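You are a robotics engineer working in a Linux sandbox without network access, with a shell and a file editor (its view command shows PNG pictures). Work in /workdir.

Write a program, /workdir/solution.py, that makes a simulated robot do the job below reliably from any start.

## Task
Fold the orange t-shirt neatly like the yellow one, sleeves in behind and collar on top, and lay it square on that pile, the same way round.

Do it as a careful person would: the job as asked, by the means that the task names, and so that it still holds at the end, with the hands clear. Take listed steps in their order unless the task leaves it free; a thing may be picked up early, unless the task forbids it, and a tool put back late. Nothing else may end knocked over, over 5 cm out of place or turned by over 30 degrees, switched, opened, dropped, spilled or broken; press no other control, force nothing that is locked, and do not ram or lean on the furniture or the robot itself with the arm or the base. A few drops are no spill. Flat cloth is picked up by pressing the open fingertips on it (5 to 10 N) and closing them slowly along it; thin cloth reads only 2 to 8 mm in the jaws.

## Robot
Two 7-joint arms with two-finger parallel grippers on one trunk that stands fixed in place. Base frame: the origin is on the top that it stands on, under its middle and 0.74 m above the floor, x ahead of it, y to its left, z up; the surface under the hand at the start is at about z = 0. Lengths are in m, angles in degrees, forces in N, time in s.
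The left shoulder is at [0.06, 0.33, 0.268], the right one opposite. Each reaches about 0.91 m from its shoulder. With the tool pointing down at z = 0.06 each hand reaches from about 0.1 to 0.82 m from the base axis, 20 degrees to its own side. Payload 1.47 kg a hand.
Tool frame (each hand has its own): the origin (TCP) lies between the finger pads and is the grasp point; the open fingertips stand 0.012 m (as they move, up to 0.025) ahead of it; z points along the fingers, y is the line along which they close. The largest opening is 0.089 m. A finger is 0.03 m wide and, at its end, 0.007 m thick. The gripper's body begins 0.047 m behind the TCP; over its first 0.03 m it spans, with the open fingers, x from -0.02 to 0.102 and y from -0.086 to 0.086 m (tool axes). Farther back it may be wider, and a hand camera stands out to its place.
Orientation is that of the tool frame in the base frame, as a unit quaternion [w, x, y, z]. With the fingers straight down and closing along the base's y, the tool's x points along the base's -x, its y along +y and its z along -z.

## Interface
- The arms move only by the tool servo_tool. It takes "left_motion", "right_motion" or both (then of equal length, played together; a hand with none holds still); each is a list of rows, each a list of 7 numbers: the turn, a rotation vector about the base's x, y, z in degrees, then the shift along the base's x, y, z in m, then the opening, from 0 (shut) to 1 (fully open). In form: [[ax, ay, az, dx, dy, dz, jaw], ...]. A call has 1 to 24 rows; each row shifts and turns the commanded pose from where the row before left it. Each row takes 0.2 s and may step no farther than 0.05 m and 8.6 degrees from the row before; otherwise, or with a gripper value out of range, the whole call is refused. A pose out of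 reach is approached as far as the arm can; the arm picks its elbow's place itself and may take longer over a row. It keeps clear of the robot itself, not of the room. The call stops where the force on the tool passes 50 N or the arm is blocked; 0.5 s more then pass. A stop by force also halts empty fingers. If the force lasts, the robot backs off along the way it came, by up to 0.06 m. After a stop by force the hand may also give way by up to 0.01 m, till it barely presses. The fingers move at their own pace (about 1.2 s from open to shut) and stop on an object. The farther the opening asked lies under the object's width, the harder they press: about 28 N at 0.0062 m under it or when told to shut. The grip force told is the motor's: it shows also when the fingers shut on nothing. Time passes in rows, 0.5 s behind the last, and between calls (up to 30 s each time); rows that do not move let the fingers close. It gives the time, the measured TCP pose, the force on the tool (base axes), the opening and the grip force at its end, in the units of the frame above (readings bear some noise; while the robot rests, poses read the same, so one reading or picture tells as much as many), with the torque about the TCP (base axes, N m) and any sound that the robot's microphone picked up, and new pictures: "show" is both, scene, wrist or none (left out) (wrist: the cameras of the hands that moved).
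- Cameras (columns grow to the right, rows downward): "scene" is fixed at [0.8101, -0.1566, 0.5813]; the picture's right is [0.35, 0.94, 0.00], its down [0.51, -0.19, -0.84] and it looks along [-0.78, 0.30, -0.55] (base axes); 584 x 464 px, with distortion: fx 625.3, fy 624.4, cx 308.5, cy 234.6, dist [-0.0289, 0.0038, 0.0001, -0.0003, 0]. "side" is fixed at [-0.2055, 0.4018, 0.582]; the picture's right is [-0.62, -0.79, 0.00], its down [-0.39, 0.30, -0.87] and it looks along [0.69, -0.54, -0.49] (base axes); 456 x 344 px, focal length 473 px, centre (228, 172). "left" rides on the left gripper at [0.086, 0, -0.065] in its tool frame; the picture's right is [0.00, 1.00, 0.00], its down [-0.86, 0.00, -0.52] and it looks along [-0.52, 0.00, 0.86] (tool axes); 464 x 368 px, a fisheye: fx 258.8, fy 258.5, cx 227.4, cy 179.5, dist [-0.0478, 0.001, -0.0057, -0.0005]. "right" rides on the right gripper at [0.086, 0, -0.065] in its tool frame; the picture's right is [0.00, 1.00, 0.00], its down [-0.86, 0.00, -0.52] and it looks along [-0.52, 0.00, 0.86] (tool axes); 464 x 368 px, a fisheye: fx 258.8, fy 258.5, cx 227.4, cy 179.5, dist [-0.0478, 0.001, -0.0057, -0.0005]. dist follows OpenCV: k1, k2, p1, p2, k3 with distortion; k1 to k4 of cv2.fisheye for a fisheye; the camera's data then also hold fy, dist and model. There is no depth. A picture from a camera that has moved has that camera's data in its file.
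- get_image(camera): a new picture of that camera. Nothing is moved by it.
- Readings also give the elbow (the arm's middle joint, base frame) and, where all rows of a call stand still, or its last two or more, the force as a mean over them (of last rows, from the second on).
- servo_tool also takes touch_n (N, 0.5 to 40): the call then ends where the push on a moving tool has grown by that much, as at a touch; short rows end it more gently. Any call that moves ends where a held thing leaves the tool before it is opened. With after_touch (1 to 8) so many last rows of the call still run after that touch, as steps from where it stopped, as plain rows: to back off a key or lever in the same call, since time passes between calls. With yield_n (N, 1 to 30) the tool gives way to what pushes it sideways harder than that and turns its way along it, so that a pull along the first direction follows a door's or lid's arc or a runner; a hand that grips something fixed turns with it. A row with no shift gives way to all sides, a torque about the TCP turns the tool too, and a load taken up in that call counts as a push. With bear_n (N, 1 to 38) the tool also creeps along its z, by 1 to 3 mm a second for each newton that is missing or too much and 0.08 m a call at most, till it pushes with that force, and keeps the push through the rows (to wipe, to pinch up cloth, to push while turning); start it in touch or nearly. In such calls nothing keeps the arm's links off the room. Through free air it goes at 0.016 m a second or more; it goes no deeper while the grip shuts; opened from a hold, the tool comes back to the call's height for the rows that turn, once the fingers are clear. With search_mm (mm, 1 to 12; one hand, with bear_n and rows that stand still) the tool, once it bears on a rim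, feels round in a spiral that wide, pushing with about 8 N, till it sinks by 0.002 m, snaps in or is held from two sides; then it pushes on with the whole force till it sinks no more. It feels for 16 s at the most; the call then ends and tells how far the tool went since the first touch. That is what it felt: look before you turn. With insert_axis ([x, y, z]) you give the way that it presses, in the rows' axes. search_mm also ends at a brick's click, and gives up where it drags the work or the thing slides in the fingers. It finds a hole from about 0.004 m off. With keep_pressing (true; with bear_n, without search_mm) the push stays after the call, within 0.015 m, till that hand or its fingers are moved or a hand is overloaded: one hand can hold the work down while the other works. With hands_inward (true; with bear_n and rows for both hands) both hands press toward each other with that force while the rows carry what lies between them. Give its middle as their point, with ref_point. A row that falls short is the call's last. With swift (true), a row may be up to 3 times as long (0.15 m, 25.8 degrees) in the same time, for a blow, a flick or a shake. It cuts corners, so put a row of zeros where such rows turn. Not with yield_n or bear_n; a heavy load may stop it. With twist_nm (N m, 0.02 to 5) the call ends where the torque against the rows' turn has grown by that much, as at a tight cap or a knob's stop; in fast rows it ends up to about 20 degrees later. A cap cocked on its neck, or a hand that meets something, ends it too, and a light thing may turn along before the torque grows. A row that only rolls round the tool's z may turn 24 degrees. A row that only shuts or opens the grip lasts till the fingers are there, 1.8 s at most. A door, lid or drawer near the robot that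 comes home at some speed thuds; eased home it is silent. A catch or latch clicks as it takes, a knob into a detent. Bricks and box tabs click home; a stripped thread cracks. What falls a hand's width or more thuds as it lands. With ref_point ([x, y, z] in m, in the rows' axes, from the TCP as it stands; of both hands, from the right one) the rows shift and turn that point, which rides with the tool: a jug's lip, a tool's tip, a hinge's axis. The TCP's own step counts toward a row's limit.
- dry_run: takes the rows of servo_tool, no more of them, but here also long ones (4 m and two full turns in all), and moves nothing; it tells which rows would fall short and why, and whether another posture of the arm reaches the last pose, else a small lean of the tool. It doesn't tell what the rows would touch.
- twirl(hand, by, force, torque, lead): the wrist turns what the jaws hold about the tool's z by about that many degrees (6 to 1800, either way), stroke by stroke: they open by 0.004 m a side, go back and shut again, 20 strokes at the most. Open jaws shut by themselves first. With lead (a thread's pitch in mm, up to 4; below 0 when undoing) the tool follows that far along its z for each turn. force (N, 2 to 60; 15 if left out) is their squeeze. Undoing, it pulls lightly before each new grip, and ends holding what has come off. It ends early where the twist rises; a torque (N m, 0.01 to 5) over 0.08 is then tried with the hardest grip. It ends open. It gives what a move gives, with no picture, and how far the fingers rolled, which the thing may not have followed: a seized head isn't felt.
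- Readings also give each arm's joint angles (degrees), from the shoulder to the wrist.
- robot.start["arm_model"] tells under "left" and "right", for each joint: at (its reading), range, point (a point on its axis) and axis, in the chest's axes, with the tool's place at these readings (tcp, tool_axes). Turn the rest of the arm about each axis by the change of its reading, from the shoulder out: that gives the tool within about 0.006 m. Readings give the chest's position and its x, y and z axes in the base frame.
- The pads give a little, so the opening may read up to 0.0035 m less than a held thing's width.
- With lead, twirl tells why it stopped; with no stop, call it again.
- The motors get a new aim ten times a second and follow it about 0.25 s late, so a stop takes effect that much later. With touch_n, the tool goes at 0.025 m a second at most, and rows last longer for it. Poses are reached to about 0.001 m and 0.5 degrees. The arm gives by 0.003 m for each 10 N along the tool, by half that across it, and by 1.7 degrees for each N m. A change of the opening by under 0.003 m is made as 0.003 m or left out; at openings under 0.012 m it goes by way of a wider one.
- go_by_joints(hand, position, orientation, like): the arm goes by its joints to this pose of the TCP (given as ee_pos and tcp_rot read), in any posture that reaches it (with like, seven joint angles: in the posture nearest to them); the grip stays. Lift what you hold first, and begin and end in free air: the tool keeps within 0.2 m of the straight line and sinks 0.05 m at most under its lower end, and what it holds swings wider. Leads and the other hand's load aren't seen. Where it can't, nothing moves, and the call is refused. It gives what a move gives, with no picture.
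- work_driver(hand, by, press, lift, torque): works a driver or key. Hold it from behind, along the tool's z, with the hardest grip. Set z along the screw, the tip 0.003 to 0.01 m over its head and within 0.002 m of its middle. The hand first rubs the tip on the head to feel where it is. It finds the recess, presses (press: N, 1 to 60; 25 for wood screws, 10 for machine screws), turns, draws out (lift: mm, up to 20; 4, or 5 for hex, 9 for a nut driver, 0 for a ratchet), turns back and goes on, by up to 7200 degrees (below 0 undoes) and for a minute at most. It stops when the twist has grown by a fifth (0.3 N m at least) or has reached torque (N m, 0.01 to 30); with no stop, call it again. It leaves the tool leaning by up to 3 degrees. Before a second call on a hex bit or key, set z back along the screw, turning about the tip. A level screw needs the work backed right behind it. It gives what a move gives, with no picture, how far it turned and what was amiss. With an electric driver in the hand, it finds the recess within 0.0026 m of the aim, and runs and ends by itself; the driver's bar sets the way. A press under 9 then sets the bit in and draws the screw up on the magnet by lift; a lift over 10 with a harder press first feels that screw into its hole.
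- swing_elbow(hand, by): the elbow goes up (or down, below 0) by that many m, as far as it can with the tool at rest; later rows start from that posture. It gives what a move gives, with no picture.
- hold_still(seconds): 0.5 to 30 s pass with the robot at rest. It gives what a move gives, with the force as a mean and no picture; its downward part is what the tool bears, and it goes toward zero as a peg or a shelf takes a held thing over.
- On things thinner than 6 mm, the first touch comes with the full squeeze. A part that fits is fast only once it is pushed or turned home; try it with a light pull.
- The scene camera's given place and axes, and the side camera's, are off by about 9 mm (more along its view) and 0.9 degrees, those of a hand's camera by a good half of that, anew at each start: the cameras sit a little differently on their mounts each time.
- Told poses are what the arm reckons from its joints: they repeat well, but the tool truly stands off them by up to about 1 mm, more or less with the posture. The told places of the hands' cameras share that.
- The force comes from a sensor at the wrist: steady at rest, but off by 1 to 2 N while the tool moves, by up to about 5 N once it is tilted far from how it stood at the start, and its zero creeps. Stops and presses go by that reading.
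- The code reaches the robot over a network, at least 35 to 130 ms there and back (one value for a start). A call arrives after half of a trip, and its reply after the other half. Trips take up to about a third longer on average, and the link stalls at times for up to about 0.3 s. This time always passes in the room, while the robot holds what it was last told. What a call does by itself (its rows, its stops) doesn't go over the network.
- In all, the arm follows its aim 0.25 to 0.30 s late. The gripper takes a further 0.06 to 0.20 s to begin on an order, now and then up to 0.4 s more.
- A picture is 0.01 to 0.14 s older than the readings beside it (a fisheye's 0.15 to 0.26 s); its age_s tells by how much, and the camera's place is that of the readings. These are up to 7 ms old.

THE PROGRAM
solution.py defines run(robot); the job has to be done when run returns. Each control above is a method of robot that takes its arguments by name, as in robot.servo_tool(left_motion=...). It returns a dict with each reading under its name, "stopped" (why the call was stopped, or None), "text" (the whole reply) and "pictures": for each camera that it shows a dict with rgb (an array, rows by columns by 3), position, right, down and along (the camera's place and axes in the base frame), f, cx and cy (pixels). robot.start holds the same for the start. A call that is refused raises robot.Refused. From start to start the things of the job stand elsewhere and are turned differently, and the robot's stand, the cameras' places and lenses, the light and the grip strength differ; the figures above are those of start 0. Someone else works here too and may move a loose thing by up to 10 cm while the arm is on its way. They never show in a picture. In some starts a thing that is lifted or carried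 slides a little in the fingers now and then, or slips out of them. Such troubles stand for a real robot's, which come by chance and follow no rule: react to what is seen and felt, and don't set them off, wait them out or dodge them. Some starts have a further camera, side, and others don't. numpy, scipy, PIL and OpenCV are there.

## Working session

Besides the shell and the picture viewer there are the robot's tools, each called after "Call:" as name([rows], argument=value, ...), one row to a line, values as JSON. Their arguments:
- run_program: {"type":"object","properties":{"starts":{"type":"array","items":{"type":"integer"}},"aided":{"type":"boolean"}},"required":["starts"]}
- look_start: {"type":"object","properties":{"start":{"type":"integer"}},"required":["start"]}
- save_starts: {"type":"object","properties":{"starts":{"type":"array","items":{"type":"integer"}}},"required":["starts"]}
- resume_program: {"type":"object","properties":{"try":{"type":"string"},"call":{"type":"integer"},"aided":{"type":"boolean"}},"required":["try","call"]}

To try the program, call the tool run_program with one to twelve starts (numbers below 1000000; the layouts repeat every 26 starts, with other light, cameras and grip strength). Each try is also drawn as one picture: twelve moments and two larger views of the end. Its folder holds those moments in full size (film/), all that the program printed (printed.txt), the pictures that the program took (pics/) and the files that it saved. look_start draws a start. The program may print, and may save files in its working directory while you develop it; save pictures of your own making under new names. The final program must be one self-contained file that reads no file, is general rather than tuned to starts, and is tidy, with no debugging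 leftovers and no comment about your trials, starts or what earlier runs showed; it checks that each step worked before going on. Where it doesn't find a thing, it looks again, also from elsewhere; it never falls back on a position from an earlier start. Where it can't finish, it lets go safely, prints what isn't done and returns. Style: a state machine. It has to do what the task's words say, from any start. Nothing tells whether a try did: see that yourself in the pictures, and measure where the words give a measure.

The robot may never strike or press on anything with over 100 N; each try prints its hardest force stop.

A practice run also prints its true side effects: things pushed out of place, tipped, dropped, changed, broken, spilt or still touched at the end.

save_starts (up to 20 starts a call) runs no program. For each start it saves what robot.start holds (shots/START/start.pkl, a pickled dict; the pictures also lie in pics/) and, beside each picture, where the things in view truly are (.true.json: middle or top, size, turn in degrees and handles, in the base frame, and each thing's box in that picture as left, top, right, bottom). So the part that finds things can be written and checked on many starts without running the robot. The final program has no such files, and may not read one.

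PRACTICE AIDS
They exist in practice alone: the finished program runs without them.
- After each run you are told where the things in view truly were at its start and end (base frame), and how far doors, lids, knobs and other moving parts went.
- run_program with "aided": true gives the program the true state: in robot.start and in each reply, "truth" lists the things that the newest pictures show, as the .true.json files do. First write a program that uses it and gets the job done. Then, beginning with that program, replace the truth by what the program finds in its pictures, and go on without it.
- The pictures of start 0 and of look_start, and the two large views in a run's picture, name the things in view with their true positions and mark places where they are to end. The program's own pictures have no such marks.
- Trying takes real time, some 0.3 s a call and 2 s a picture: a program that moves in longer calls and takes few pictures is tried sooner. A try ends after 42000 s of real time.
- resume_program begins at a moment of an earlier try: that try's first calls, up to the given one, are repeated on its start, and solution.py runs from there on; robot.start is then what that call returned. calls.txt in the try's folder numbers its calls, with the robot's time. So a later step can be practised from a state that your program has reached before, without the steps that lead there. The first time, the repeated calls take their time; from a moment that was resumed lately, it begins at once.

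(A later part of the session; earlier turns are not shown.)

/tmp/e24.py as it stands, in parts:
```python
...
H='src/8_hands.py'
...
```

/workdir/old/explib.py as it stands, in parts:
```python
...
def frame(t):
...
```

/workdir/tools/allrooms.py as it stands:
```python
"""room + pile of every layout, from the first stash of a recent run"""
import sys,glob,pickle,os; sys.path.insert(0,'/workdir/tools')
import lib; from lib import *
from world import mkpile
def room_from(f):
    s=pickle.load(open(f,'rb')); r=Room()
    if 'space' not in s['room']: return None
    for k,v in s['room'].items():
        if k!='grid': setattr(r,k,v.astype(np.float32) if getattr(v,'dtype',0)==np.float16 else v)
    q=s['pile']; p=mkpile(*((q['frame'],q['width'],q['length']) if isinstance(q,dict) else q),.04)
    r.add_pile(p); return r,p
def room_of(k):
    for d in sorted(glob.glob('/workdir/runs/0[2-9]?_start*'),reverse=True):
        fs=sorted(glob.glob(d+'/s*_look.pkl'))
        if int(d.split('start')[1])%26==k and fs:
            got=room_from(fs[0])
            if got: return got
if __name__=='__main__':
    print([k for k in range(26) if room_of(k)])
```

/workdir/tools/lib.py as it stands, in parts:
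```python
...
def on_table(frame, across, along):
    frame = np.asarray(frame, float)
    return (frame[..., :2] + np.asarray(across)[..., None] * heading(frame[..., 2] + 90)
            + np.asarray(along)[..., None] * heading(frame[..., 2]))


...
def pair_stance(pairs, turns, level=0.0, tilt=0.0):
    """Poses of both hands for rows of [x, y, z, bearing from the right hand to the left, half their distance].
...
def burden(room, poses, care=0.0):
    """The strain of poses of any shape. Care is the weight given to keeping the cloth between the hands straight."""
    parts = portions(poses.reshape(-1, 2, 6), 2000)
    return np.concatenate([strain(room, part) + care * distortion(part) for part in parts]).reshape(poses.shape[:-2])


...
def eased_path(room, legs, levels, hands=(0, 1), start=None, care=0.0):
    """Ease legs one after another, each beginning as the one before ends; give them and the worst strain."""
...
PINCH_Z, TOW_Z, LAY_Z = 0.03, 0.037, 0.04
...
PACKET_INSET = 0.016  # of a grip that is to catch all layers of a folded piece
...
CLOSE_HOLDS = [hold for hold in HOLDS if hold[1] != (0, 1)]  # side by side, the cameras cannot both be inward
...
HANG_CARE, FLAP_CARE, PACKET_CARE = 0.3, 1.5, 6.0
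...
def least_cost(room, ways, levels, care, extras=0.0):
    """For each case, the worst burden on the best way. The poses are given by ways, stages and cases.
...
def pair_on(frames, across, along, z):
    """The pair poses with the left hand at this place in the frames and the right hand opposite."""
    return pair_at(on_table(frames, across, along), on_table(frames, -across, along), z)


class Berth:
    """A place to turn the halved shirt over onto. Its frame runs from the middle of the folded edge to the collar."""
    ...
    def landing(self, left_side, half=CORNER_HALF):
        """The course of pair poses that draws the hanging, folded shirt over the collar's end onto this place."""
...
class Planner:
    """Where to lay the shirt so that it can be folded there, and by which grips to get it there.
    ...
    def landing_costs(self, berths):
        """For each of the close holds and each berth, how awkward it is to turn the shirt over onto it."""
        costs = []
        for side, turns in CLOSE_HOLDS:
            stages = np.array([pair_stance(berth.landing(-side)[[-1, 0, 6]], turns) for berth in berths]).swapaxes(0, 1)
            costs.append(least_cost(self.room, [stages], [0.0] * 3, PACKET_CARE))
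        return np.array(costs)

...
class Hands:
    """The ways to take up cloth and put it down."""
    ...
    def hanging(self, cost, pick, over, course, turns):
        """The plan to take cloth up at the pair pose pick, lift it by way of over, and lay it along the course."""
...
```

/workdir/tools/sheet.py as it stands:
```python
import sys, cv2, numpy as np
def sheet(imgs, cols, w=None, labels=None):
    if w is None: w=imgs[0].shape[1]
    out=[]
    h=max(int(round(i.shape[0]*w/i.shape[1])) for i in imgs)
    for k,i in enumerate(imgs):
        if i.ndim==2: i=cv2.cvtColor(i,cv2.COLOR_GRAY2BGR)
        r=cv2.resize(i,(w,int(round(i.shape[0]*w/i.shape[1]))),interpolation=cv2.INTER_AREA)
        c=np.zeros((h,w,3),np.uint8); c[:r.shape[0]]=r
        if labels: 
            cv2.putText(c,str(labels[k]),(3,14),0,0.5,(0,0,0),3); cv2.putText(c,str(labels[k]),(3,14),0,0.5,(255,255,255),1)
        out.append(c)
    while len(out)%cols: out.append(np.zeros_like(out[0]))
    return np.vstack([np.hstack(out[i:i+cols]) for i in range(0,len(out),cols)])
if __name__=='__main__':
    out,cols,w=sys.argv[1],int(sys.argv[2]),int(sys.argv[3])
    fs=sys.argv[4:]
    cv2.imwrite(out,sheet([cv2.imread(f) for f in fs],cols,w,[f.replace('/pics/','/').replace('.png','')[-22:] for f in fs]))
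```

```bash
cd /workdir && grep -H "passed its limit" runs/0[12]*/log.txt runs/03*/log.txt | sed 's/(the readings are from after the stop); the commanded pose is now the measured one//; s/the force on the tool passed its limit//; s/runs.//; s/.log.txt//' | cut -c1-330; echo; echo pinches: $(cat runs/02[4-9]*/log.txt runs/03*/log.txt | grep -c bear_n); grep -n "72[0-9]\.[0-9]" runs/031_start238/calls.txt | cut -c1-400 | head -5
```

```text
016_start9:  mv t=245 stopped in row 14 (right hand):  at 62 N  | l [89, 170, 42, 120, 3, 7] f[1, 0, -1] w4.4 e[18, 50, 48] j[115, -51, -51, 181, -51, 58, 56] | r [324, -209, 61, 300, -1, -2] f[-2, -1, 7] w4.8 e[3, -31, 56] j[1, -15, 27, 163, 10, 33, -102] SHORT 24
016_start9:SETBACK stopped in row 14 (right hand):  at 62 N 
016_start9:  mv t=272 stopped in row 5 (right hand):  at 50 N  | l [390, 239, 56, 80, 0, -1] f[1, 0, 0] w35.6 e[9, 33, 56] j[45, -5, -30, 155, -4, 29, -83] SHORT 26 | r [320, -215, 63, 96, 0, -1] f[0, 0, 5] w33.2 e[-4, -21, 52] j[-34, -34, 67, 162, 47, 43, 75] SHORT 33
016_start9:SETBACK stopped in row 5 (right hand):  at 50 N 
016_start9:  mv t=311 stopped in row 3 (right hand):  at 53 N  | l [388, 240, 58, 81, 0, 0] f[0, 0, 0] w36.3 e[9, 33, 56] j[42, -5, -27, 155, -4, 30, -81] SHORT 28 | r [320, -210, 63, 87, 1, 0] f[-1, 1, 2] w36.1 e[-1, -25, 55] j[-23, -25, 55, 164, 35, 36, 93] SHORT 33
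016_start9:SETBACK stopped in row 3 (right hand):  at 53 N 
016_start9:  mv t=352 stopped in row 3 (right hand):  at 58 N  | l [388, 239, 64, 81, 0, 0] f[0, 0, -1] w35.2 e[8, 34, 56] j[38, -7, -24, 155, -5, 31, -79] SHORT 34 | r [322, -215, 66, 83, 0, -1] f[1, 0, 1] w35.2 e[0, -28, 56] j[-12, -21, 41, 164, 24, 34, 104] SHORT 35
016_start9:SETBACK stopped in row 3 (right hand):  at 58 N 
022_start83:  mv t=325 stopped in row 15 (left hand):  at 74 N  | l [264, -97, 70, 150, 9, -5] f[0, 0, 4] w4.0 e[16, 25, 54] j[22, 16, 43, 133, -34, 31, 61] SHORT 38 | r [520, -255, 61, 330, 0, 1] f[-1, 1, -2] w5.3 e[19, -34, 54] j[-12, 16, 21, 129, -8, 37, -135] SHORT 27
022_start83:SETBACK stopped in row 15 (left hand):  at 74 N 
029_start227:  mv t=385 stopped in row 6 (right hand):  at 78 N (the readings are from after the stop) (hand on the other arm); the commanded pose is now the measured one swift | l [310, -65, 242, 62, 15, -20] f[-1, -1, 0] w88.7 e[8, 38, 56] j[87, -18, -28, 140, -20, 33, -45] SHORT 353 | r [394, -102, 245, 211, -13, 16] f[1, 1, 
029_start229:  mv t=681 stopped in row 19 (right hand):  at 139 N  swift | l [169, 54, 91, 127, 2, -2] f[-1, 0, 0] w35.9 e[-22, 26, 35] j[-4, -76, 75, 158, 72, 80, -36] SHORT 10 | r [322, -156, 95, 312, 13, -16] f[0, 0, 0] w35.2 e[-4, -27, 54] j[-10, -26, 59, 159, 3, 38, -89] SHORT 12
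029_start229:  mv t=781 stopped in row 12 (right hand):  at 88 N  | l [303, 276, 205, 105, -1, -7] f[0, -1, -1] w3.7 e[-11, 36, 51] j[10, -46, -4, 159, 5, 68, -69] SHORT 233 | r [383, 6, 235, 286, 6, -12] f[0, 0, 0] w2.2 e[11, -28, 56] j[14, 4, 38, 112, -15, 72, -48] SHORT 247
029_start229:SETBACK stopped in row 12 (right hand):  at 88 N  
029_start229:  mv t=782 stopped in row 3 (right hand):  at 62 N  | l [302, 277, 179, 105, -1, -7] f[0, 0, -1] w3.7 e[-11, 36, 51] j[10, -45, -4, 162, 5, 63, -70] SHORT 79 | r [387, 15, 233, 286, 9, -10] f[-1, -1, 3] w2.2 e[11, -28, 56] j[15, 3, 38, 114, -17, 67, -45] SHORT 133
031_start238:  mv t=722 stopped in row 2 (left hand):  at 107 N  bear_n | l [159, 48, 29, 243, -9, -16] f[2, 1, 2] w17.6 e[1, 30, 56] j[15, -12, 58, 166, 75, 24, 66] | r [103, -67, 30, 244, 0, -1] f[-1, 2, 3] w16.0 e[-6, -32, 54] j[20, -26, 72, 166, 48, 34, -17]

pinches: 878
383:383 720.3 s servo_tool
384:384 722.1 s servo_tool
385:385 726.5 s servo_tool
386:386 728.0 s servo_tool
387:387 729.8 s servo_tool
```

```bash
cd /workdir && python tools/zoom.py 031 'packet' 258 0.2 238 244 >/dev/null; grep -A12 "hang packet" runs/031_start238/log.txt | grep -E "hang|mv" | cut -c1-250 | grep -v swift | head -40
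```

```text
hang packet pick [0.42  0.109 0.335 0.011] start [ 0.424 -0.11   0.254 15.016  0.065] end [ 0.484 -0.336  0.04  15.016  0.065] (0, 2)
  mv t=378  touch_n | l [420, 109, 36, 49, 0, 0] f[0, 0, 1] w48.9 e[17, 30, 54] j[6, 13, 25, 139, -10, 30, -93] | r [335, 12, 39, 402, 17, 15] f[1, 1, 2] w48.9 e[16, -27, 54] j[22, 13, 19, 144, -79, 4, -103]
  mv t=382  bear_n | l [422, 108, 33, 49, 0, 0] f[1, -1, 8] w7.6 e[17, 30, 54] j[6, 14, 24, 138, -11, 29, -92] | r [336, 13, 36, 402, 17, 16] f[0, 2, 7] w8.0 e[16, -27, 54] j[23, 14, 18, 143, -82, 3, -100]
  mv t=386  | l [484, -89, 252, 14, -10, -9] f[0, 0, 0] w7.1 e[23, 26, 50] j[14, 29, 34, 80, -3, 76, -120] | r [362, -129, 254, 371, 27, 10] f[1, 1, 1] w7.6 e[-4, -45, 52] j[47, -43, -10, 158, -24, 39, -138]
  mv t=391  | l [542, -309, 42, 7, 28, -29] f[-5, 0, 2] w7.1 e[24, 11, 36] j[51, 62, 1, 71, -30, 8, -93] | r [423, -361, 41, 360, 10, 22] f[5, 4, 4] w7.6 e[4, -57, 44] j[72, -51, -101, 151, -54, 33, -162]
  mv t=394  | l [542, -310, 44, 7, 28, -29] f[1, 0, 2] w31.2 e[24, 11, 36] j[51, 62, 1, 71, -30, 8, -93] | r [424, -361, 41, 360, 10, 22] f[0, 1, 1] w30.4 e[4, -57, 44] j[72, -52, -101, 150, -54, 33, -163]
  mv t=395  | l [553, -336, 109, 7, 28, -29] f[0, 1, -1] w31.2 e[24, 11, 36] j[49, 61, 7, 61, -28, 19, -99] | r [430, -392, 110, 360, 9, 22] f[0, 1, 1] w30.4 e[-1, -57, 43] j[63, -58, -85, 146, -46, 50, -165]
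  mv t=407  joints | l [306, 502, 400, 215, 0, 0] f[0, 0, 0] w31.2 e[-3, 26, 54] j[-36, -32, 0, 118, 0, 94, 0]
hang packet pick [0.416 0.003 0.294 0.077] start [ 0.492 -0.1    0.254  0.016  0.071] end [ 0.492 -0.334  0.04   0.016  0.071] (1, 2)
  mv t=1174  touch_n | l [416, 3, 37, 151, -10, 6] f[1, 0, 1] w48.9 e[22, 24, 50] j[25, 28, 18, 113, -7, 52, 18] | r [294, 78, 39, 335, 30, -14] f[0, 2, 2] w48.9 e[-3, -14, 48] j[-53, -39, 124, 126, -2, 37, -78]
  mv t=1178  bear_n | l [416, 3, 32, 151, -10, 6] f[1, 0, 8] w7.1 e[22, 24, 50] j[25, 28, 18, 113, -8, 51, 18] | r [298, 77, 36, 335, 30, -14] f[1, 2, 7] w8.0 e[-3, -14, 48] j[-54, -39, 124, 126, -1, 36, -78]
  mv t=1183  | l [559, -91, 250, 179, 22, -24] f[-6, 1, 0] w6.4 e[17, 26, 54] j[24, 16, 17, 107, 0, 26, 38] | r [423, -108, 252, 361, 13, 17] f[7, 2, 1] w6.9 e[5, -44, 54] j[69, -29, -38, 142, -15, 42, -140]
  mv t=1190  | l [558, -332, 41, 162, 49, -37] f[-12, 2, 3] w6.4 e[16, 5, 28] j[78, 80, -42, 67, 10, -12, 59] | r [422, -348, 40, 354, 32, 32] f[13, 3, 4] w7.1 e[1, -58, 42] j[69, -54, -119, 159, -70, 2, -163]
  mv t=1193  | l [550, -338, 45, 161, 49, -38] f[0, 1, 0] w31.2 e[15, 5, 28] j[79, 79, -42, 67, 10, -12, 58] SHORT 11 | r [425, -344, 42, 354, 32, 32] f[1, 3, 3] w30.8 e[2, -58, 42] j[71, -54, -120, 159, -70, 0, -162]
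  mv t=1194  | l [570, -354, 108, 162, 50, -36] f[1, 1, 0] w31.2 e[16, 5, 30] j[77, 76, -43, 61, 10, -3, 57] SHORT 25 | r [417, -379, 108, 354, 31, 32] f[0, 2, 2] w30.8 e[-9, -57, 36] j[47, -70, -96, 160, -59, 30, -168] SHORT 10
  mv t=1207  joints | r [306, -502, 400, 145, 0, 0] f[0, 2, 0] w30.8 e[-3, -26, 54] j[-35, -32, 0, 118, 0, 94, 0]
hang packet pick [0.435 0.132 0.352 0.038] start [ 0.489 -0.096  0.253 -1.27   0.063] end [ 0.484 -0.33   0.04  -1.27   0.063] (1, 1)
  mv t=1766  touch_n | l [435, 132, 39, 228, -16, -19] f[1, 0, 1] w48.9 e[20, 32, 53] j[-2, 19, 21, 130, 23, 45, 48] | r [352, 38, 37, 228, 7, 7] f[0, 2, 1] w48.9 e[20, -28, 52] j[4, 22, 44, 135, -41, 23, 34]
  mv t=1769  bear_n | l [435, 129, 33, 228, -16, -18] f[3, 0, 6] w7.1 e[21, 32, 53] j[-2, 20, 21, 130, 23, 44, 48] | r [353, 40, 34, 228, 7, 8] f[-1, 2, 7] w8.0 e[21, -28, 52] j[5, 23, 43, 135, -42, 23, 35]
  mv t=1774  | l [548, -90, 251, 179, 22, -21] f[-3, 0, 1] w6.9 e[17, 28, 54] j[12, 16, 30, 108, -13, 28, 48] | r [426, -110, 249, 177, 35, 30] f[4, 3, 0] w7.1 e[-9, -27, 52] j[-10, -40, 42, 156, 81, 29, -28]
  mv t=1780  | l [545, -322, 41, 169, 44, -37] f[-6, 2, 4] w6.4 e[17, 6, 32] j[75, 72, -36, 74, -9, -13, 78] | r [425, -340, 42, 188, 35, 33] f[7, 3, 2] w6.9 e[13, -36, 56] j[-31, 4, 13, 157, 100, 41, -119]
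  mv t=1783  | l [541, -324, 43, 169, 44, -37] f[2, 0, 2] w31.2 e[16, 6, 32] j[75, 72, -36, 74, -9, -13, 78] | r [427, -342, 42, 187, 36, 32] f[0, 3, 2] w31.6 e[13, -36, 56] j[-32, 4, 13, 157, 101, 41, -120]
  mv t=1785  | l [550, -349, 108, 170, 44, -36] f[1, 0, 0] w31.6 e[17, 6, 34] j[72, 67, -31, 68, -11, -4, 74] SHORT 13 | r [420, -369, 110, 188, 34, 33] f[0, 3, 2] w31.6 e[6, -32, 56] j[-34, -12, 9, 159, 80, 46, -100]
```

View /workdir/view/a.png

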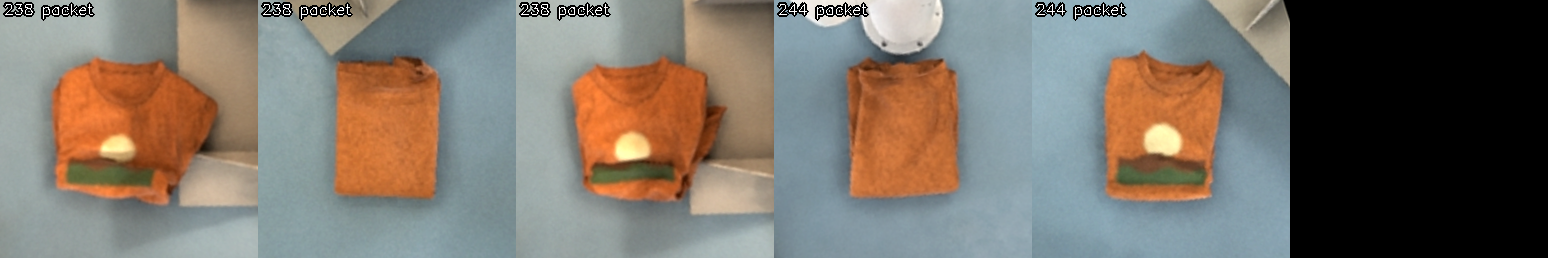

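```bash
cd /workdir && cat > /tmp/st.py <<'E'
import sys,time; sys.path.insert(0,'/workdir/tools')
from allrooms import *
np.set_printoptions(precision=2,suppress=True,linewidth=200)
for k in range(26):
    g=room_of(k)
    if not g: continue
    r,p=g
    P=Planner.__new__(Planner); P.room,P.pile=r,p
    offs=np.arange(0,.26,.03)
    c=P.landing_costs([Berth(np.r_[on_table(p.frame,0,a),p.frame[2]],p.length,p.top) for a in offs]).min(0)
    print(k,p.frame,c.round())
E
python /tmp/st.py
```

```text
0 [ 0.29 -0.39 19.49] [  3.   3.   2.   2. 900. 900. 900. 900. 900.]
1 [  0.31   0.3  260.45] [5. 4. 4. 5. 4. 4. 4. 4. 5.]
2 [ 0.17 -0.44  5.27] [  4.   3.   5.   3.   3.   3. 900. 900. 900.]
3 [ 0.18 -0.3  11.45] [  4.   2.   1.   1.   1. 900. 900. 900. 900.]
4 [  0.09  -0.48 -29.98] [900. 900. 900. 900. 900. 900. 900. 900. 900.]
5 [  0.09   0.04 -10.98] [5. 4. 2. 1. 1. 1. 1. 1. 1.]
6 [ 0.14 -0.19 -2.05] [  5.   2.   1.   1.   1.   1.   1.   2. 900.]
7 [  0.48   0.41 213.61] [  1.   2.   4. 900. 900. 900.   6.  15.  15.]
8 [ 0.24 -0.5  13.83] [  4.   5.   3.   3. 900. 900. 900. 900. 900.]
9 [ 0.28 -0.29 -0.07] [  1.   1.   1. 900. 900. 900. 900. 900. 900.]
10 [ 0.16 -0.22 32.1 ] [  3.   2.   1.   1.   1.   1. 900. 900. 900.]
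11 [  0.12  -0.01 -14.86] [2. 1. 1. 1. 1. 1. 1. 1. 1.]
14 [ 0.3  -0.28 45.31] [  3.   2.   2.   2.   2.   2.   2. 900. 900.]
15 [  0.28  -0.05 -22.86] [1. 1. 1. 1. 1. 1. 2. 4. 4.]
17 [ 0.14 -0.19 21.35] [  6.   2.   1.   1.   1.   1.   2. 900. 900.]
19 [ 0.31 -0.32 37.59] [  3.   3.   3.   2.   2.   2. 900. 900. 900.]
20 [ 0.26 -0.21 12.67] [  1.   1.   1.   2. 900. 900. 900. 900. 900.]
21 [  0.26   0.54 -75.97] [7. 6. 5. 5. 5. 5. 4. 8. 7.]
22 [  0.28   0.45 -84.37] [6. 5. 6. 7. 8. 7. 5. 6. 7.]
```

```bash
cd /workdir && grep -B3 -A9 "^tow 1" runs/031_start244/log.txt | cut -c1-230;  python - <<'E'
import cv2,numpy as np,glob,sys
sys.path.insert(0,'tools')
from sheet import sheet
fs=['runs/031_start238/k03_room.png','runs/031_start244/k03_room.png']
print(sorted(glob.glob('runs/031_start244/film/*'))[:20])
ims=[cv2.imread(f) for f in fs]+[cv2.imread(f) for f in sorted(glob.glob('runs/031_start244/film/*'))[6:8]]
cv2.imwrite('view/a.png',sheet(ims,2,720,['4','10','a','b']))
E
```

```text
choose [[0, 0]]
  mv t=517  swift | l [305, 502, 400, 215, 0, 0] f[0, 0, -1] w88.7 e[-4, 27, 54] j[-32, -32, -2, 118, -1, 94, 2] | r [305, -501, 400, 145, 0, 0] f[0, 0, 0] w88.4 e[-3, -26, 54] j[-35, -32, 0, 118, 0, 94, 0]
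  mv t=520  joints | r [306, -502, 400, 38, 0, 0] f[1, 0, 0] w88.4 e[-3, -26, 54] j[-36, -32, 1, 118, 0, 94, 107]
tow 1 [ 0.342  0.153  0.037 42.595] [ 0.185 -0.21   0.077 31.892]
  mv t=523  swift | l [306, 501, 400, 215, 0, 0] f[0, 0, -1] w49.0 e[-4, 27, 54] j[-32, -32, -2, 118, -1, 94, 2] | r [342, 153, 87, 132, 0, 0] f[1, 0, 0] w48.3 e[23, -22, 49] j[23, 34, 42, 105, -28, 52, 125]
  mv t=526  touch_n | r [342, 153, 32, 132, 0, 0] f[1, 0, 2] w48.3 e[24, -20, 47] j[27, 39, 37, 106, -32, 46, 128]
  mv t=529  bear_n | r [344, 154, 32, 133, 0, 0] f[2, 0, 8] w7.5 e[24, -20, 47] j[27, 39, 37, 106, -32, 46, 128]
  mv t=534  | r [378, -104, 76, 176, 0, 0] f[1, 0, 0] w6.8 e[11, -31, 56] j[-38, 2, 73, 145, -4, 34, 43]
  mv t=539  | r [192, -206, 76, 122, -11, -11] f[6, 2, 10] w6.8 e[-12, -28, 50] j[-3, -46, 55, 168, 37, 66, 72]
  mv t=542  | r [193, -205, 79, 122, -11, -11] f[0, -1, 2] w30.9 e[-13, -28, 49] j[-3, -46, 54, 168, 36, 67, 72]
  mv t=543  | r [163, -224, 143, 122, -12, -12] f[1, 0, 0] w30.9 e[-18, -32, 44] j[4, -63, 40, 167, 28, 88, 73]
STATE check 543.1
  mv t=547  swift | l [306, 502, 399, 215, 0, 0] f[1, 0, -1] w49.0 e[-4, 27, 54] j[-32, -32, -2, 118, -1, 94, 1] | r [306, -500, 399, 41, 0, 0] f[1, 0, 0] w30.9 e[-1, -23, 54] j[-51, -33, 10, 118, 6, 95, 98]
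['runs/031_start244/film/00_0s.png', 'runs/031_start244/film/01_24s.png', 'runs/031_start244/film/02_59s.png', 'runs/031_start244/film/03_111s.png', 'runs/031_start244/film/04_145s.png', 'runs/031_start244/film/05_211s.png', 'runs/031_start244/film/06_269s.png', 'runs/031_start244/film/07_385s.png', 'runs/031_start244/film/08_480s.png', 'runs/031_start244/film/09_597s.png', 'runs/031_start244/film/10_824s.png', 'runs/031_start244/film/11_882s.png']
```

View /workdir/view/a.png

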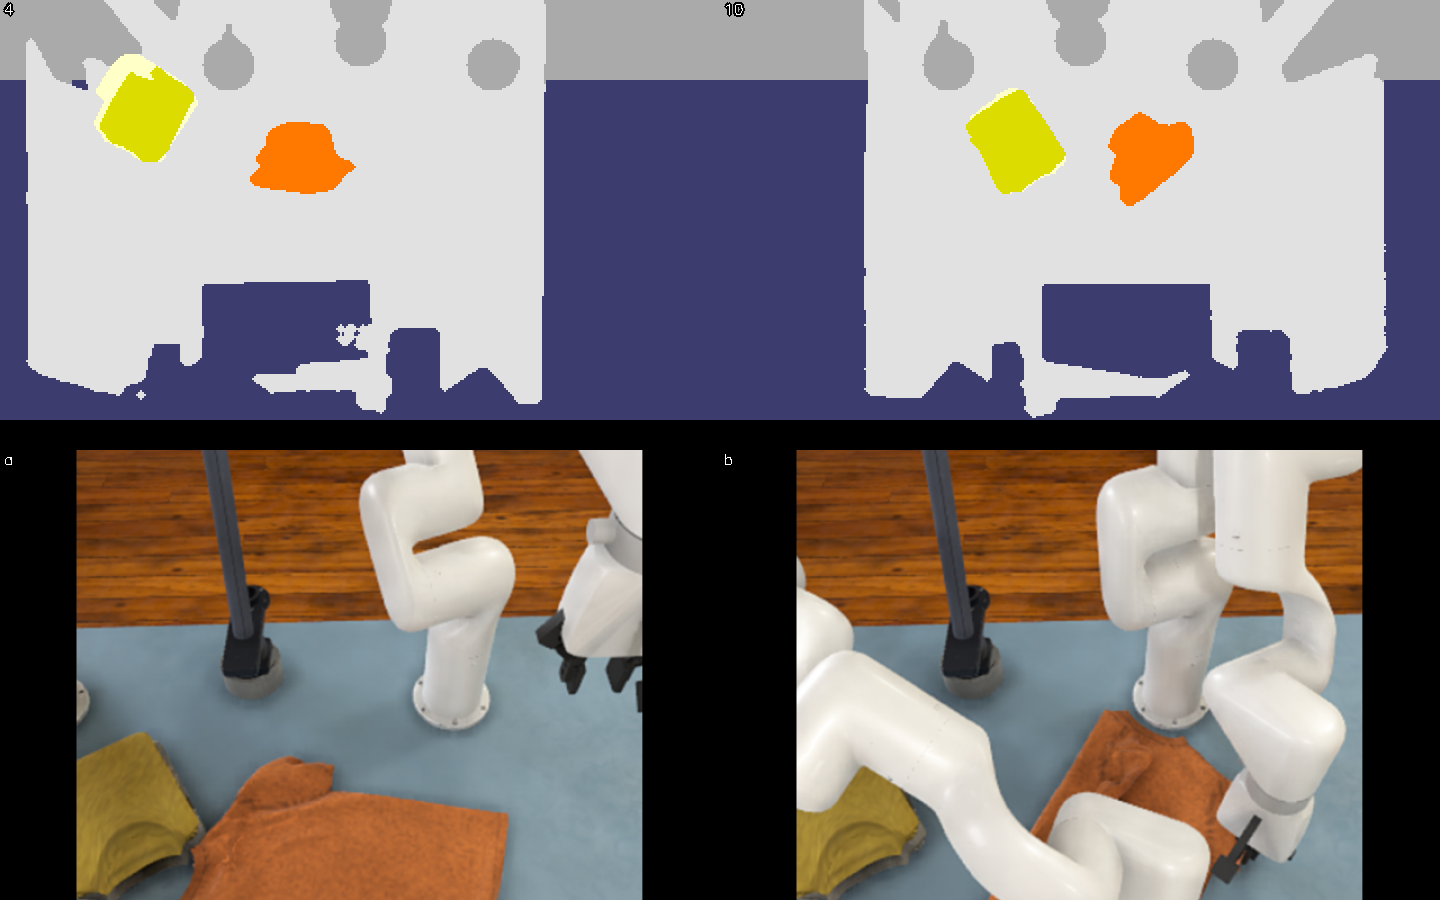

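```bash
cd /workdir && awk '/STATE stack/,/hang packet/' runs/031_start244/log.txt | grep -vE "pic" | sed -E 's/short by.*//; s/row [0-9, ]+\(/(/' | cut -c1-200 | uniq -c | head -70; for s in $(seq 234 245); do echo $s $(awk '/STATE stack/,/hang packet/' runs/031_start$s/log.txt | grep -cE "^dry") $(grep -c "hang packet" runs/031_start$s/log.txt); done
```

```text
      1 STATE stack 430.8
      1   mv t=433 stopped in (left hand): the arm was blocked (arm near the other arm); the commanded pose is now the measured one swift | l [181, 337, 129, 240, -41, 0] f[0, 0, -1] w49.3 e[-1, 34, 56] j[2, 
      1 part
      1   mv t=436  | r [258, 51, 220, 233, -28, 43] f[0, 0, 0] w88.7 e[23, -49, 45] j[-56, 53, 103, 146, -4, 34, -3]
      1   mv t=438  | l [241, 467, 343, 223, -33, 15] f[0, 0, -1] w88.7 e[-4, 33, 55] j[-2, -29, -8, 127, -24, 112, 33]
      1   mv t=440  swift | l [318, 184, 492, 150, 10, -6] f[0, 0, 0] w88.7 e[-6, 38, 54] j[25, -36, 2, 108, 2, 96, -2] | r [318, -183, 492, 209, 11, 6] f[1, 0, 0] w88.7 e[6, -50, 51] j[-97, 44, 156, 106, -24
      1   mv t=443  swift | l [306, 503, 400, 215, 0, 0] f[0, 0, 0] w88.7 e[-7, 34, 53] j[-2, -36, -21, 118, -12, 96, 15] | r [306, -502, 400, 145, 0, 0] f[0, 0, 0] w88.7 e[-6, -53, 46] j[-130, 59, 141, 114, 
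      1   mv t=447  joints | r [306, -503, 400, 145, 0, 0] f[0, 0, 0] w88.7 e[-3, -26, 54] j[-36, -32, 0, 118, 0, 94, 0]
      1   mv t=448  swift | l [361, 430, 494, 199, 16, 6] f[0, 0, 0] w88.7 e[-8, 36, 53] j[6, -38, -12, 110, -12, 91, 12] | r [360, -429, 493, 162, 16, -5] f[1, 0, 0] w88.7 e[-6, -26, 53] j[-28, -37, 5, 110, 
      1   mv t=452  swift | l [232, -104, 492, 112, 6, -16] f[0, 0, -1] w88.7 e[4, 32, 57] j[40, -11, 24, 89, 6, 84, -4] | r [306, -503, 399, 145, 0, 0] f[0, 0, 1] w88.7 e[-3, -27, 54] j[-34, -32, 0, 118, 0, 
      1 pile [ 0.257 -0.166] 31.702 0.181 0.215 z 0.041 ends [  0 108] fill 0.995 [0.011 0.005 0.003 0.003]
      1   mv t=455  swift | l [305, 502, 401, 215, 0, 0] f[0, 0, -1] w88.7 e[-7, 34, 54] j[-4, -35, -19, 118, -11, 96, 13] | r [204, 179, 493, 254, 4, 16] f[1, 0, 0] w88.7 e[9, -27, 56] j[23, 5, 56, 75, -5, 8
      1 packet [  0.305   0.192 150.903] 0.167 0.206 0.994 [0.006 0.002 0.003 0.003]
      1 choose [[2, 109]]
      1 choose [[21, 103], [23, 105], [25, 105]]
      1 choose [[21, 3], [20, 112], [21, 103]]
      1   mv t=461  swift | l [305, 502, 400, 215, 0, 0] f[0, 0, 0] w88.7 e[-7, 34, 54] j[-4, -35, -19, 118, -11, 96, 13] | r [306, -502, 402, 145, 0, 0] f[0, 0, 0] w88.7 e[-3, -27, 54] j[-35, -32, 0, 118, 0,
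      1   mv t=463  joints | l [305, 503, 400, 291, 0, 0] f[0, 0, -1] w88.7 e[-3, 27, 54] j[-35, -32, 0, 118, 0, 94, 76]
234 0 1
235 0 2
236 0 2
237 0 1
238 0 3
239 0 1
240 0 3
241 0 1
242 0 1
243 0 1
244 0 1
245 1 2
```

```bash
cd /workdir && cat tools/terms.py | head -40; cat > /tmp/c10.py <<'E'
import sys,time; sys.path.insert(0,'/workdir/tools')
from allrooms import *
from types import SimpleNamespace as NS
np.set_printoptions(precision=2,suppress=True,linewidth=200)
r,p=room_of(10); H=Hands(None,NS(room=r)); fr=np.array([0.305,0.192,150.9]); half=.067
P=Planner.__new__(Planner); P.room,P.pile=r,p
costs=P.landing_costs([p])[:,0]
for cost,(side,turns) in zip(costs,CLOSE_HOLDS):
    pick,course=pair_on(fr,side*half,PACKET_INSET,PINCH_Z+.006),p.landing(-side,half)
    pc=least_cost(r,[[pair_stance(pick,turns,1.0)]],(1.0,),PACKET_CARE)
    print(side,turns,cost.round(),pc.round(),pick[3].round(),course[0,3].round())
    if cost<100 and pc<100:
        plan=H.hanging(0,pick,pair_on(fr,side*half,.09,course[0,2]),course,turns)
        path,w=eased_path(r,plan[1],plan[2],care=PACKET_CARE); print('   ',w,[burden(r,l,6).round() for l in path])
E
python /tmp/c10.py
```

```text
import sys; sys.path.insert(0,'/workdir/tools')
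from lib import *
def terms(room,poses):
    out={}; B=[]
    for hand in (0,1):
        p=poses[:,hand]; balls,span=arm_balls(hand,p); B.append(balls); low,high=WRIST_RANGE[hand]; o=p[:,:2]-SHOULDERS[hand,:2]; turn=p[:,3]-bearing(o); n=len(HAND_BALLS); h='LR'[hand]
        out.update({h+'far':UPPER_ARM+FOREARM-.008-span,h+'near':span-LEAST_REACH,h+'rad':norm(o)-np.interp(abs((p[:,4:]*heading(bearing(o)+90)).sum(-1)),(0,15),LEAST_RADIUS),h+'wrist':np.minimum(turn-low,high-turn)/1000,
          h+'post':rod_gap(balls,POST)-.005,h+'othercol':rod_gap(balls,COLUMNS[1-hand])-.005,h+'col':rod_gap(balls[:,:n],COLUMNS[hand])-.005,h+'tall':room.tall_gap(balls,STRAY_RADII)-.005,h+'low':room.low_gap(balls,BARE_RADII)})
    g=ball_gaps(B[0],B[1]); a=len(HAND_BALLS)+1
    out['arms']=g.min((1,2)); out['elbow']=np.minimum(g[:,a:].min((1,2)),g[:,:,a:].min((1,2)))-.015
    return ' '.join(f'{k}@{v.argmin()}={v.min()*1000:.0f}' for k,v in out.items() if v.min()<.006)
1 (1, 0) 900.0 [900.] 241.0 -58.0
1 (1, 1) 900.0 [900.] 241.0 -58.0
1 (1, 2) 900.0 [900.] 241.0 -58.0
1 (0, 0) 900.0 [900.] 241.0 -58.0
1 (0, 2) 900.0 [900.] 241.0 -58.0
1 (-1, 0) 900.0 [900.] 241.0 -58.0
1 (-1, 1) 900.0 [900.] 241.0 -58.0
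1 (-1, 2) 900.0 [900.] 241.0 -58.0
-1 (1, 0) 900.0 [8.] 61.0 122.0
-1 (1, 1) 900.0 [1.] 61.0 122.0
-1 (1, 2) 900.0 [2.] 61.0 122.0
-1 (0, 0) 3.0 [9.] 61.0 122.0
    108.52259459277298 [array([7., 7., 8.]), array([  8.,   8.,   8., 109.,   9.,   9.,  10.,   6.,   2.,   1.,   0.,   0.,   0.])]
-1 (0, 2) 900.0 [2.] 61.0 122.0
-1 (-1, 0) 3.0 [900.] 61.0 122.0
-1 (-1, 1) 4.0 [900.] 61.0 122.0
-1 (-1, 2) 900.0 [900.] 61.0 122.0
```

```bash
cd /workdir && cat tools/looks.py | head -30; grep -E "^STATE (fetch|shift|fold_side|check|tow)|^hang [hets]|^fit|SETBACK|verdict" runs/031_start245/log.txt | sed -E 's/\[[0-9. ]+\] foldcost/fc/; s/start \[[^]]*\]//' | cut -c1-140; python tools/looks.py 031 look 150 245
```

```text
"""looks.py RUN [pattern] [size] [starts...]: one row per start"""
import sys,glob,cv2,numpy as np,re
sys.path.insert(0,'/workdir/tools')
from sheet import sheet
run=sys.argv[1]; pat=sys.argv[2] if len(sys.argv)>2 else 'look'; w=int(sys.argv[3]) if len(sys.argv)>3 else 120
ds=sorted(glob.glob(f'/workdir/runs/{run}_start*'),key=lambda d:int(d.split('start')[1]))
if len(sys.argv)>4: ds=[d for d in ds if d.split('start')[1] in sys.argv[4:]]
rows=[[f for f in sorted(glob.glob(d+'/k*.png'),key=lambda f:int(re.search(r'/k(\d+)_',f)[1])) if re.search(pat,f.split('/')[-1])] for d in ds]
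n=min(max(len(r) for r in rows),1560//w); ims=[];L=[]
flat=max(len(r) for r in rows)*2<=1560//w
for d,r in zip(ds,rows):
    r=r[:n]
    for i in range(len(r) if flat else n):
        ims.append(cv2.resize(cv2.imread(r[i]),(300,300)) if i<len(r) else np.zeros((300,300,3),np.uint8)); L.append(d.split('start')[1]+':'+r[i].split('/')[-1][1:].split('_')[0] if i<len(r) else '')
cv2.imwrite('/workdir/view/a.png',sheet(ims,(1560//w)//n*n if flat else n,w,L))
fit [ 0.249  0.209 91.212] [0.993 0.988] 0.243 0.288 [0. 0.] print False fc 300.0
hang tips pick [0.314 0.446 0.388 0.224]  end [ 0.18   0.325  0.04  90.     0.125] (1, 1)
fit [  0.478   0.263 158.213] [0.98  0.953] 0.599 0.855 [18.52  0.  ] print True fc 41.005
hang hem pick [0.521 0.391 0.409 0.153]  end [  0.4     0.136   0.04  -15.      0.14 ] (1, 1)
fit [  0.399   0.162 253.877] [0.941 0.959] 0.777 0.966 [42.6  31.88] print False fc 300.0
hang hem pick [0.275 0.19  0.515 0.12 ]  end [ 0.517  0.104  0.04  60.     0.14 ] (0, 1)
fit [  0.536   0.094 149.929] [1.007 1.028] 0.931 0.981 [48.   30.24] print False fc 20.015
STATE fold_side 278.9
SETBACK the fingers caught no cloth 
STATE fold_side 313.3
STATE fold_side 355.6
STATE check 511.4
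verdict it stands out over the pile; its size is not the pile's; a part of it sticks out [1.2  0.68 1.23 1.35 0.1  0.   0.31 0.  ]
fit [  0.11   -0.069 351.076] [0.98  0.988] 0.279 0.336 [0. 0.] print True fc 300.0
hang tips pick [ 0.329  0.015  0.121 -0.077]  end [ 0.375  0.495  0.04  -0.     0.125] (1, 2)
SETBACK a hand fell short 
fit [  0.482   0.196 162.363] [1.    0.984] 0.221 0.258 [0. 0.] print True fc 37.659
hang tips pick [0.236 0.308 0.506 0.308]  end [  0.54    0.438   0.04  105.      0.125] (0, 1)
fit [ 0.358  0.408 24.255] [1.04  0.977] 0.292 0.525 [0. 0.] print False fc 300.0
hang edge pick [0.298 0.493 0.396 0.327]  end [ 0.543  0.325  0.04  90.     0.14 ] (0, 0)
fit [  0.43    0.513 253.388] [0.946 0.991] 0.592 0.922 [57.08 64.8 ] print True fc 240.668
hang tips pick [0.554 0.471 0.256 0.161]  end [ 0.375  0.495  0.04  -0.     0.125] (1, 2)
SETBACK a hand fell short 
fit [  0.535   0.168 171.345] [0.992 0.984] 0.248 0.308 [0. 0.] print True fc 28.907
hang edge pick [0.206 0.347 0.484 0.325]  end [ 0.536  0.225  0.04  75.     0.14 ] (0, 0)
fit [ 0.353  0.106 60.739] [0.94  1.002] 0.346 0.553 [0. 0.] print True fc 166.128
hang edge pick [0.337 0.35  0.263 0.178]  end [ 0.517  0.104  0.04  60.     0.14 ] (1, 1)
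fit [  0.2     0.274 351.284] [0.959 1.014] 0.55 0.838 [ 0.   65.52] print False fc 65.292
hang tips pick [0.231 0.367 0.481 0.007]  end [ 0.375  0.495  0.04  -0.     0.125] (1, 1)
fit [ 0.323  0.175 80.187] [1.012 0.991] 0.318 0.67 [43.92  9.8 ] print False fc 35.638
hang edge pick [0.278 0.205 0.462 0.155]  end [ 0.543  0.325  0.04  90.     0.14 ] (0, 0)
fit [ 0.174  0.246 29.036] [0.998 1.002] 0.405 0.773 [ 0. 38.] print True fc 63.986
hang edge pick [0.22  0.192 0.474 0.224]  end [ 0.214  0.275  0.04  75.     0.14 ] (0, 1)
fit [  0.355   0.421 272.118] [0.94  0.936] 0.579 0.923 [75.68 40.48] print True fc 300.0
hang hem pick [0.457 0.416 0.271 0.412]  end [ 0.207  0.35   0.04  90.     0.14 ] (1, 1)
fit [0.191 0.307 3.075] [0.94  1.052] 0.61 0.93 [ 9.16 34.56] print True fc 53.105
hang hem pick [0.196 0.418 0.206 0.22 ]  end [ 0.543  0.325  0.04  90.     0.14 ] (0, 0)
fit [  0.575   0.357 188.545] [0.965 1.049] 0.391 0.831 [4.72 7.6 ] print False fc 25.393
hang tips pick [0.559 0.366 0.179 0.25 ]  end [  0.438   0.465   0.04  -15.      0.125] (1, 1)
fit [ 0.37   0.299 64.387] [1.04  0.992] 0.15 0.414 [ 0.   22.12] print False fc 62.028
hang edge pick [0.255 0.344 0.499 0.308]  end [ 0.536  0.225  0.04  75.     0.14 ] (0, 1)
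fit [ 0.367  0.054 90.821] [1.002 0.964] 0.656 0.942 [64.76 65.48] print True fc 57.936
hang tips pick [0.172 0.359 0.506 0.081]  end [ 0.35   0.495  0.04  -0.     0.125] (0, 1)
fit [ 0.362  0.228 98.284] [1.027 0.996] 0.309 0.543 [ 9.16 22.8 ] print True fc 32.053
hang edge pick [0.408 0.254 0.218 0.212]  end [ 0.517  0.104  0.04  60.     0.14 ] (0, 1)
fit [  0.562   0.143 152.077] [0.955 1.039] 0.456 0.839 [4.8 0. ] print True fc 38.505
hang edge pick [0.192 0.367 0.198 0.163]  end [ 0.536  0.225  0.04  75.     0.14 ] (1, 0)
fit [  0.591   0.215 166.299] [0.962 1.06 ] 0.772 0.967 [ 4.32 54.64] print False fc 29.689
hang hem pick [0.611 0.311 0.549 0.093]  end [ 0.561  0.25   0.04  75.     0.14 ] (0, 0)
fit [  0.565   0.223 164.665] [0.94  1.053] 0.569 0.863 [ 0.   41.52] print False fc 23.943
hang edge pick [0.248 0.198 0.52  0.134]  end [ 0.543  0.325  0.04  90.     0.14 ] (0, 1)
fit [  0.367   0.524 292.316] [0.962 0.962] 0.481 0.847 [0. 0.] print True fc 146.865
hang edge pick [0.264 0.4   0.364 0.166]  end [ 0.536  0.15   0.04  75.     0.14 ] (0, 0)
fit [ 0.375  0.003 81.587] [0.973 0.92 ] 0.417 0.84 [0.8 0. ] print False fc 300.0
hang edge pick [ 0.257  0.123  0.505 -0.003]  end [ 0.536  0.225  0.04  75.     0.14 ] (0, 1)
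fit [  0.575   0.217 161.972] [1.013 0.979] 0.611 0.855 [0. 0.] print True fc 25.369
hang hem pick [0.602 0.343 0.528 0.085]  end [  0.5    -0.268   0.04  180.      0.14 ] (0, 0)
fit [ 0.526 -0.283 94.834] [0.951 0.92 ] 0.649 0.892 [0. 0.] print False fc 143.781
hang hem pick [ 0.397 -0.272  0.661 -0.274]  end [ 0.375  0.443  0.04  -0.     0.14 ] (0, 1)
fit [  0.381   0.474 275.43 ] [1.011 0.93 ] 0.689 0.895 [0. 0.] print False fc 50.085
hang hem pick [0.522 0.48  0.28  0.464]  end [  0.475  -0.286   0.04  -15.      0.14 ] (0, 2)
SETBACK the cloth slipped from the fingers 
fit [  0.473  -0.246 101.991] [0.976 0.976] 0.24 0.451 [0. 0.] print True fc 300.0
hang tips pick [ 0.397  0.146  0.323 -0.216]  end [  0.54    0.438   0.04  105.      0.125] (1, 0)
fit [  0.282   0.47  344.582] [1.012 1.015] 0.313 0.623 [0. 0.] print True fc 300.0
hang edge pick [0.38  0.571 0.256 0.329]  end [ 0.543  0.325  0.04  90.     0.14 ] (1, 1)
fit [ 0.172  0.29  17.239] [1.003 1.023] 0.749 0.967 [20.28 65.64] print False fc 61.949
hang hem pick [0.151 0.413 0.213 0.153]  end [  0.461   0.086   0.04  -45.      0.14 ] (1, 1)
SETBACK a hand fell short 
fit [  0.453   0.076 228.824] [0.948 0.962] 0.74 0.966 [19.56 44.52] print False fc 300.0
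hang hem pick [ 0.347  0.157  0.549 -0.015]  end [ 0.517  0.104  0.04  60.     0.14 ] (1, 1)
fit [  0.531   0.093 148.609] [0.998 1.001] 0.873 0.974 [30.24 31.8 ] print False fc 19.243
STATE fold_side 2490.9
STATE fold_side 2526.9
STATE check 2681.1
verdict NEAT [0.25 0.55 0.4  0.48 0.5  0.   0.38 0.  ]
```

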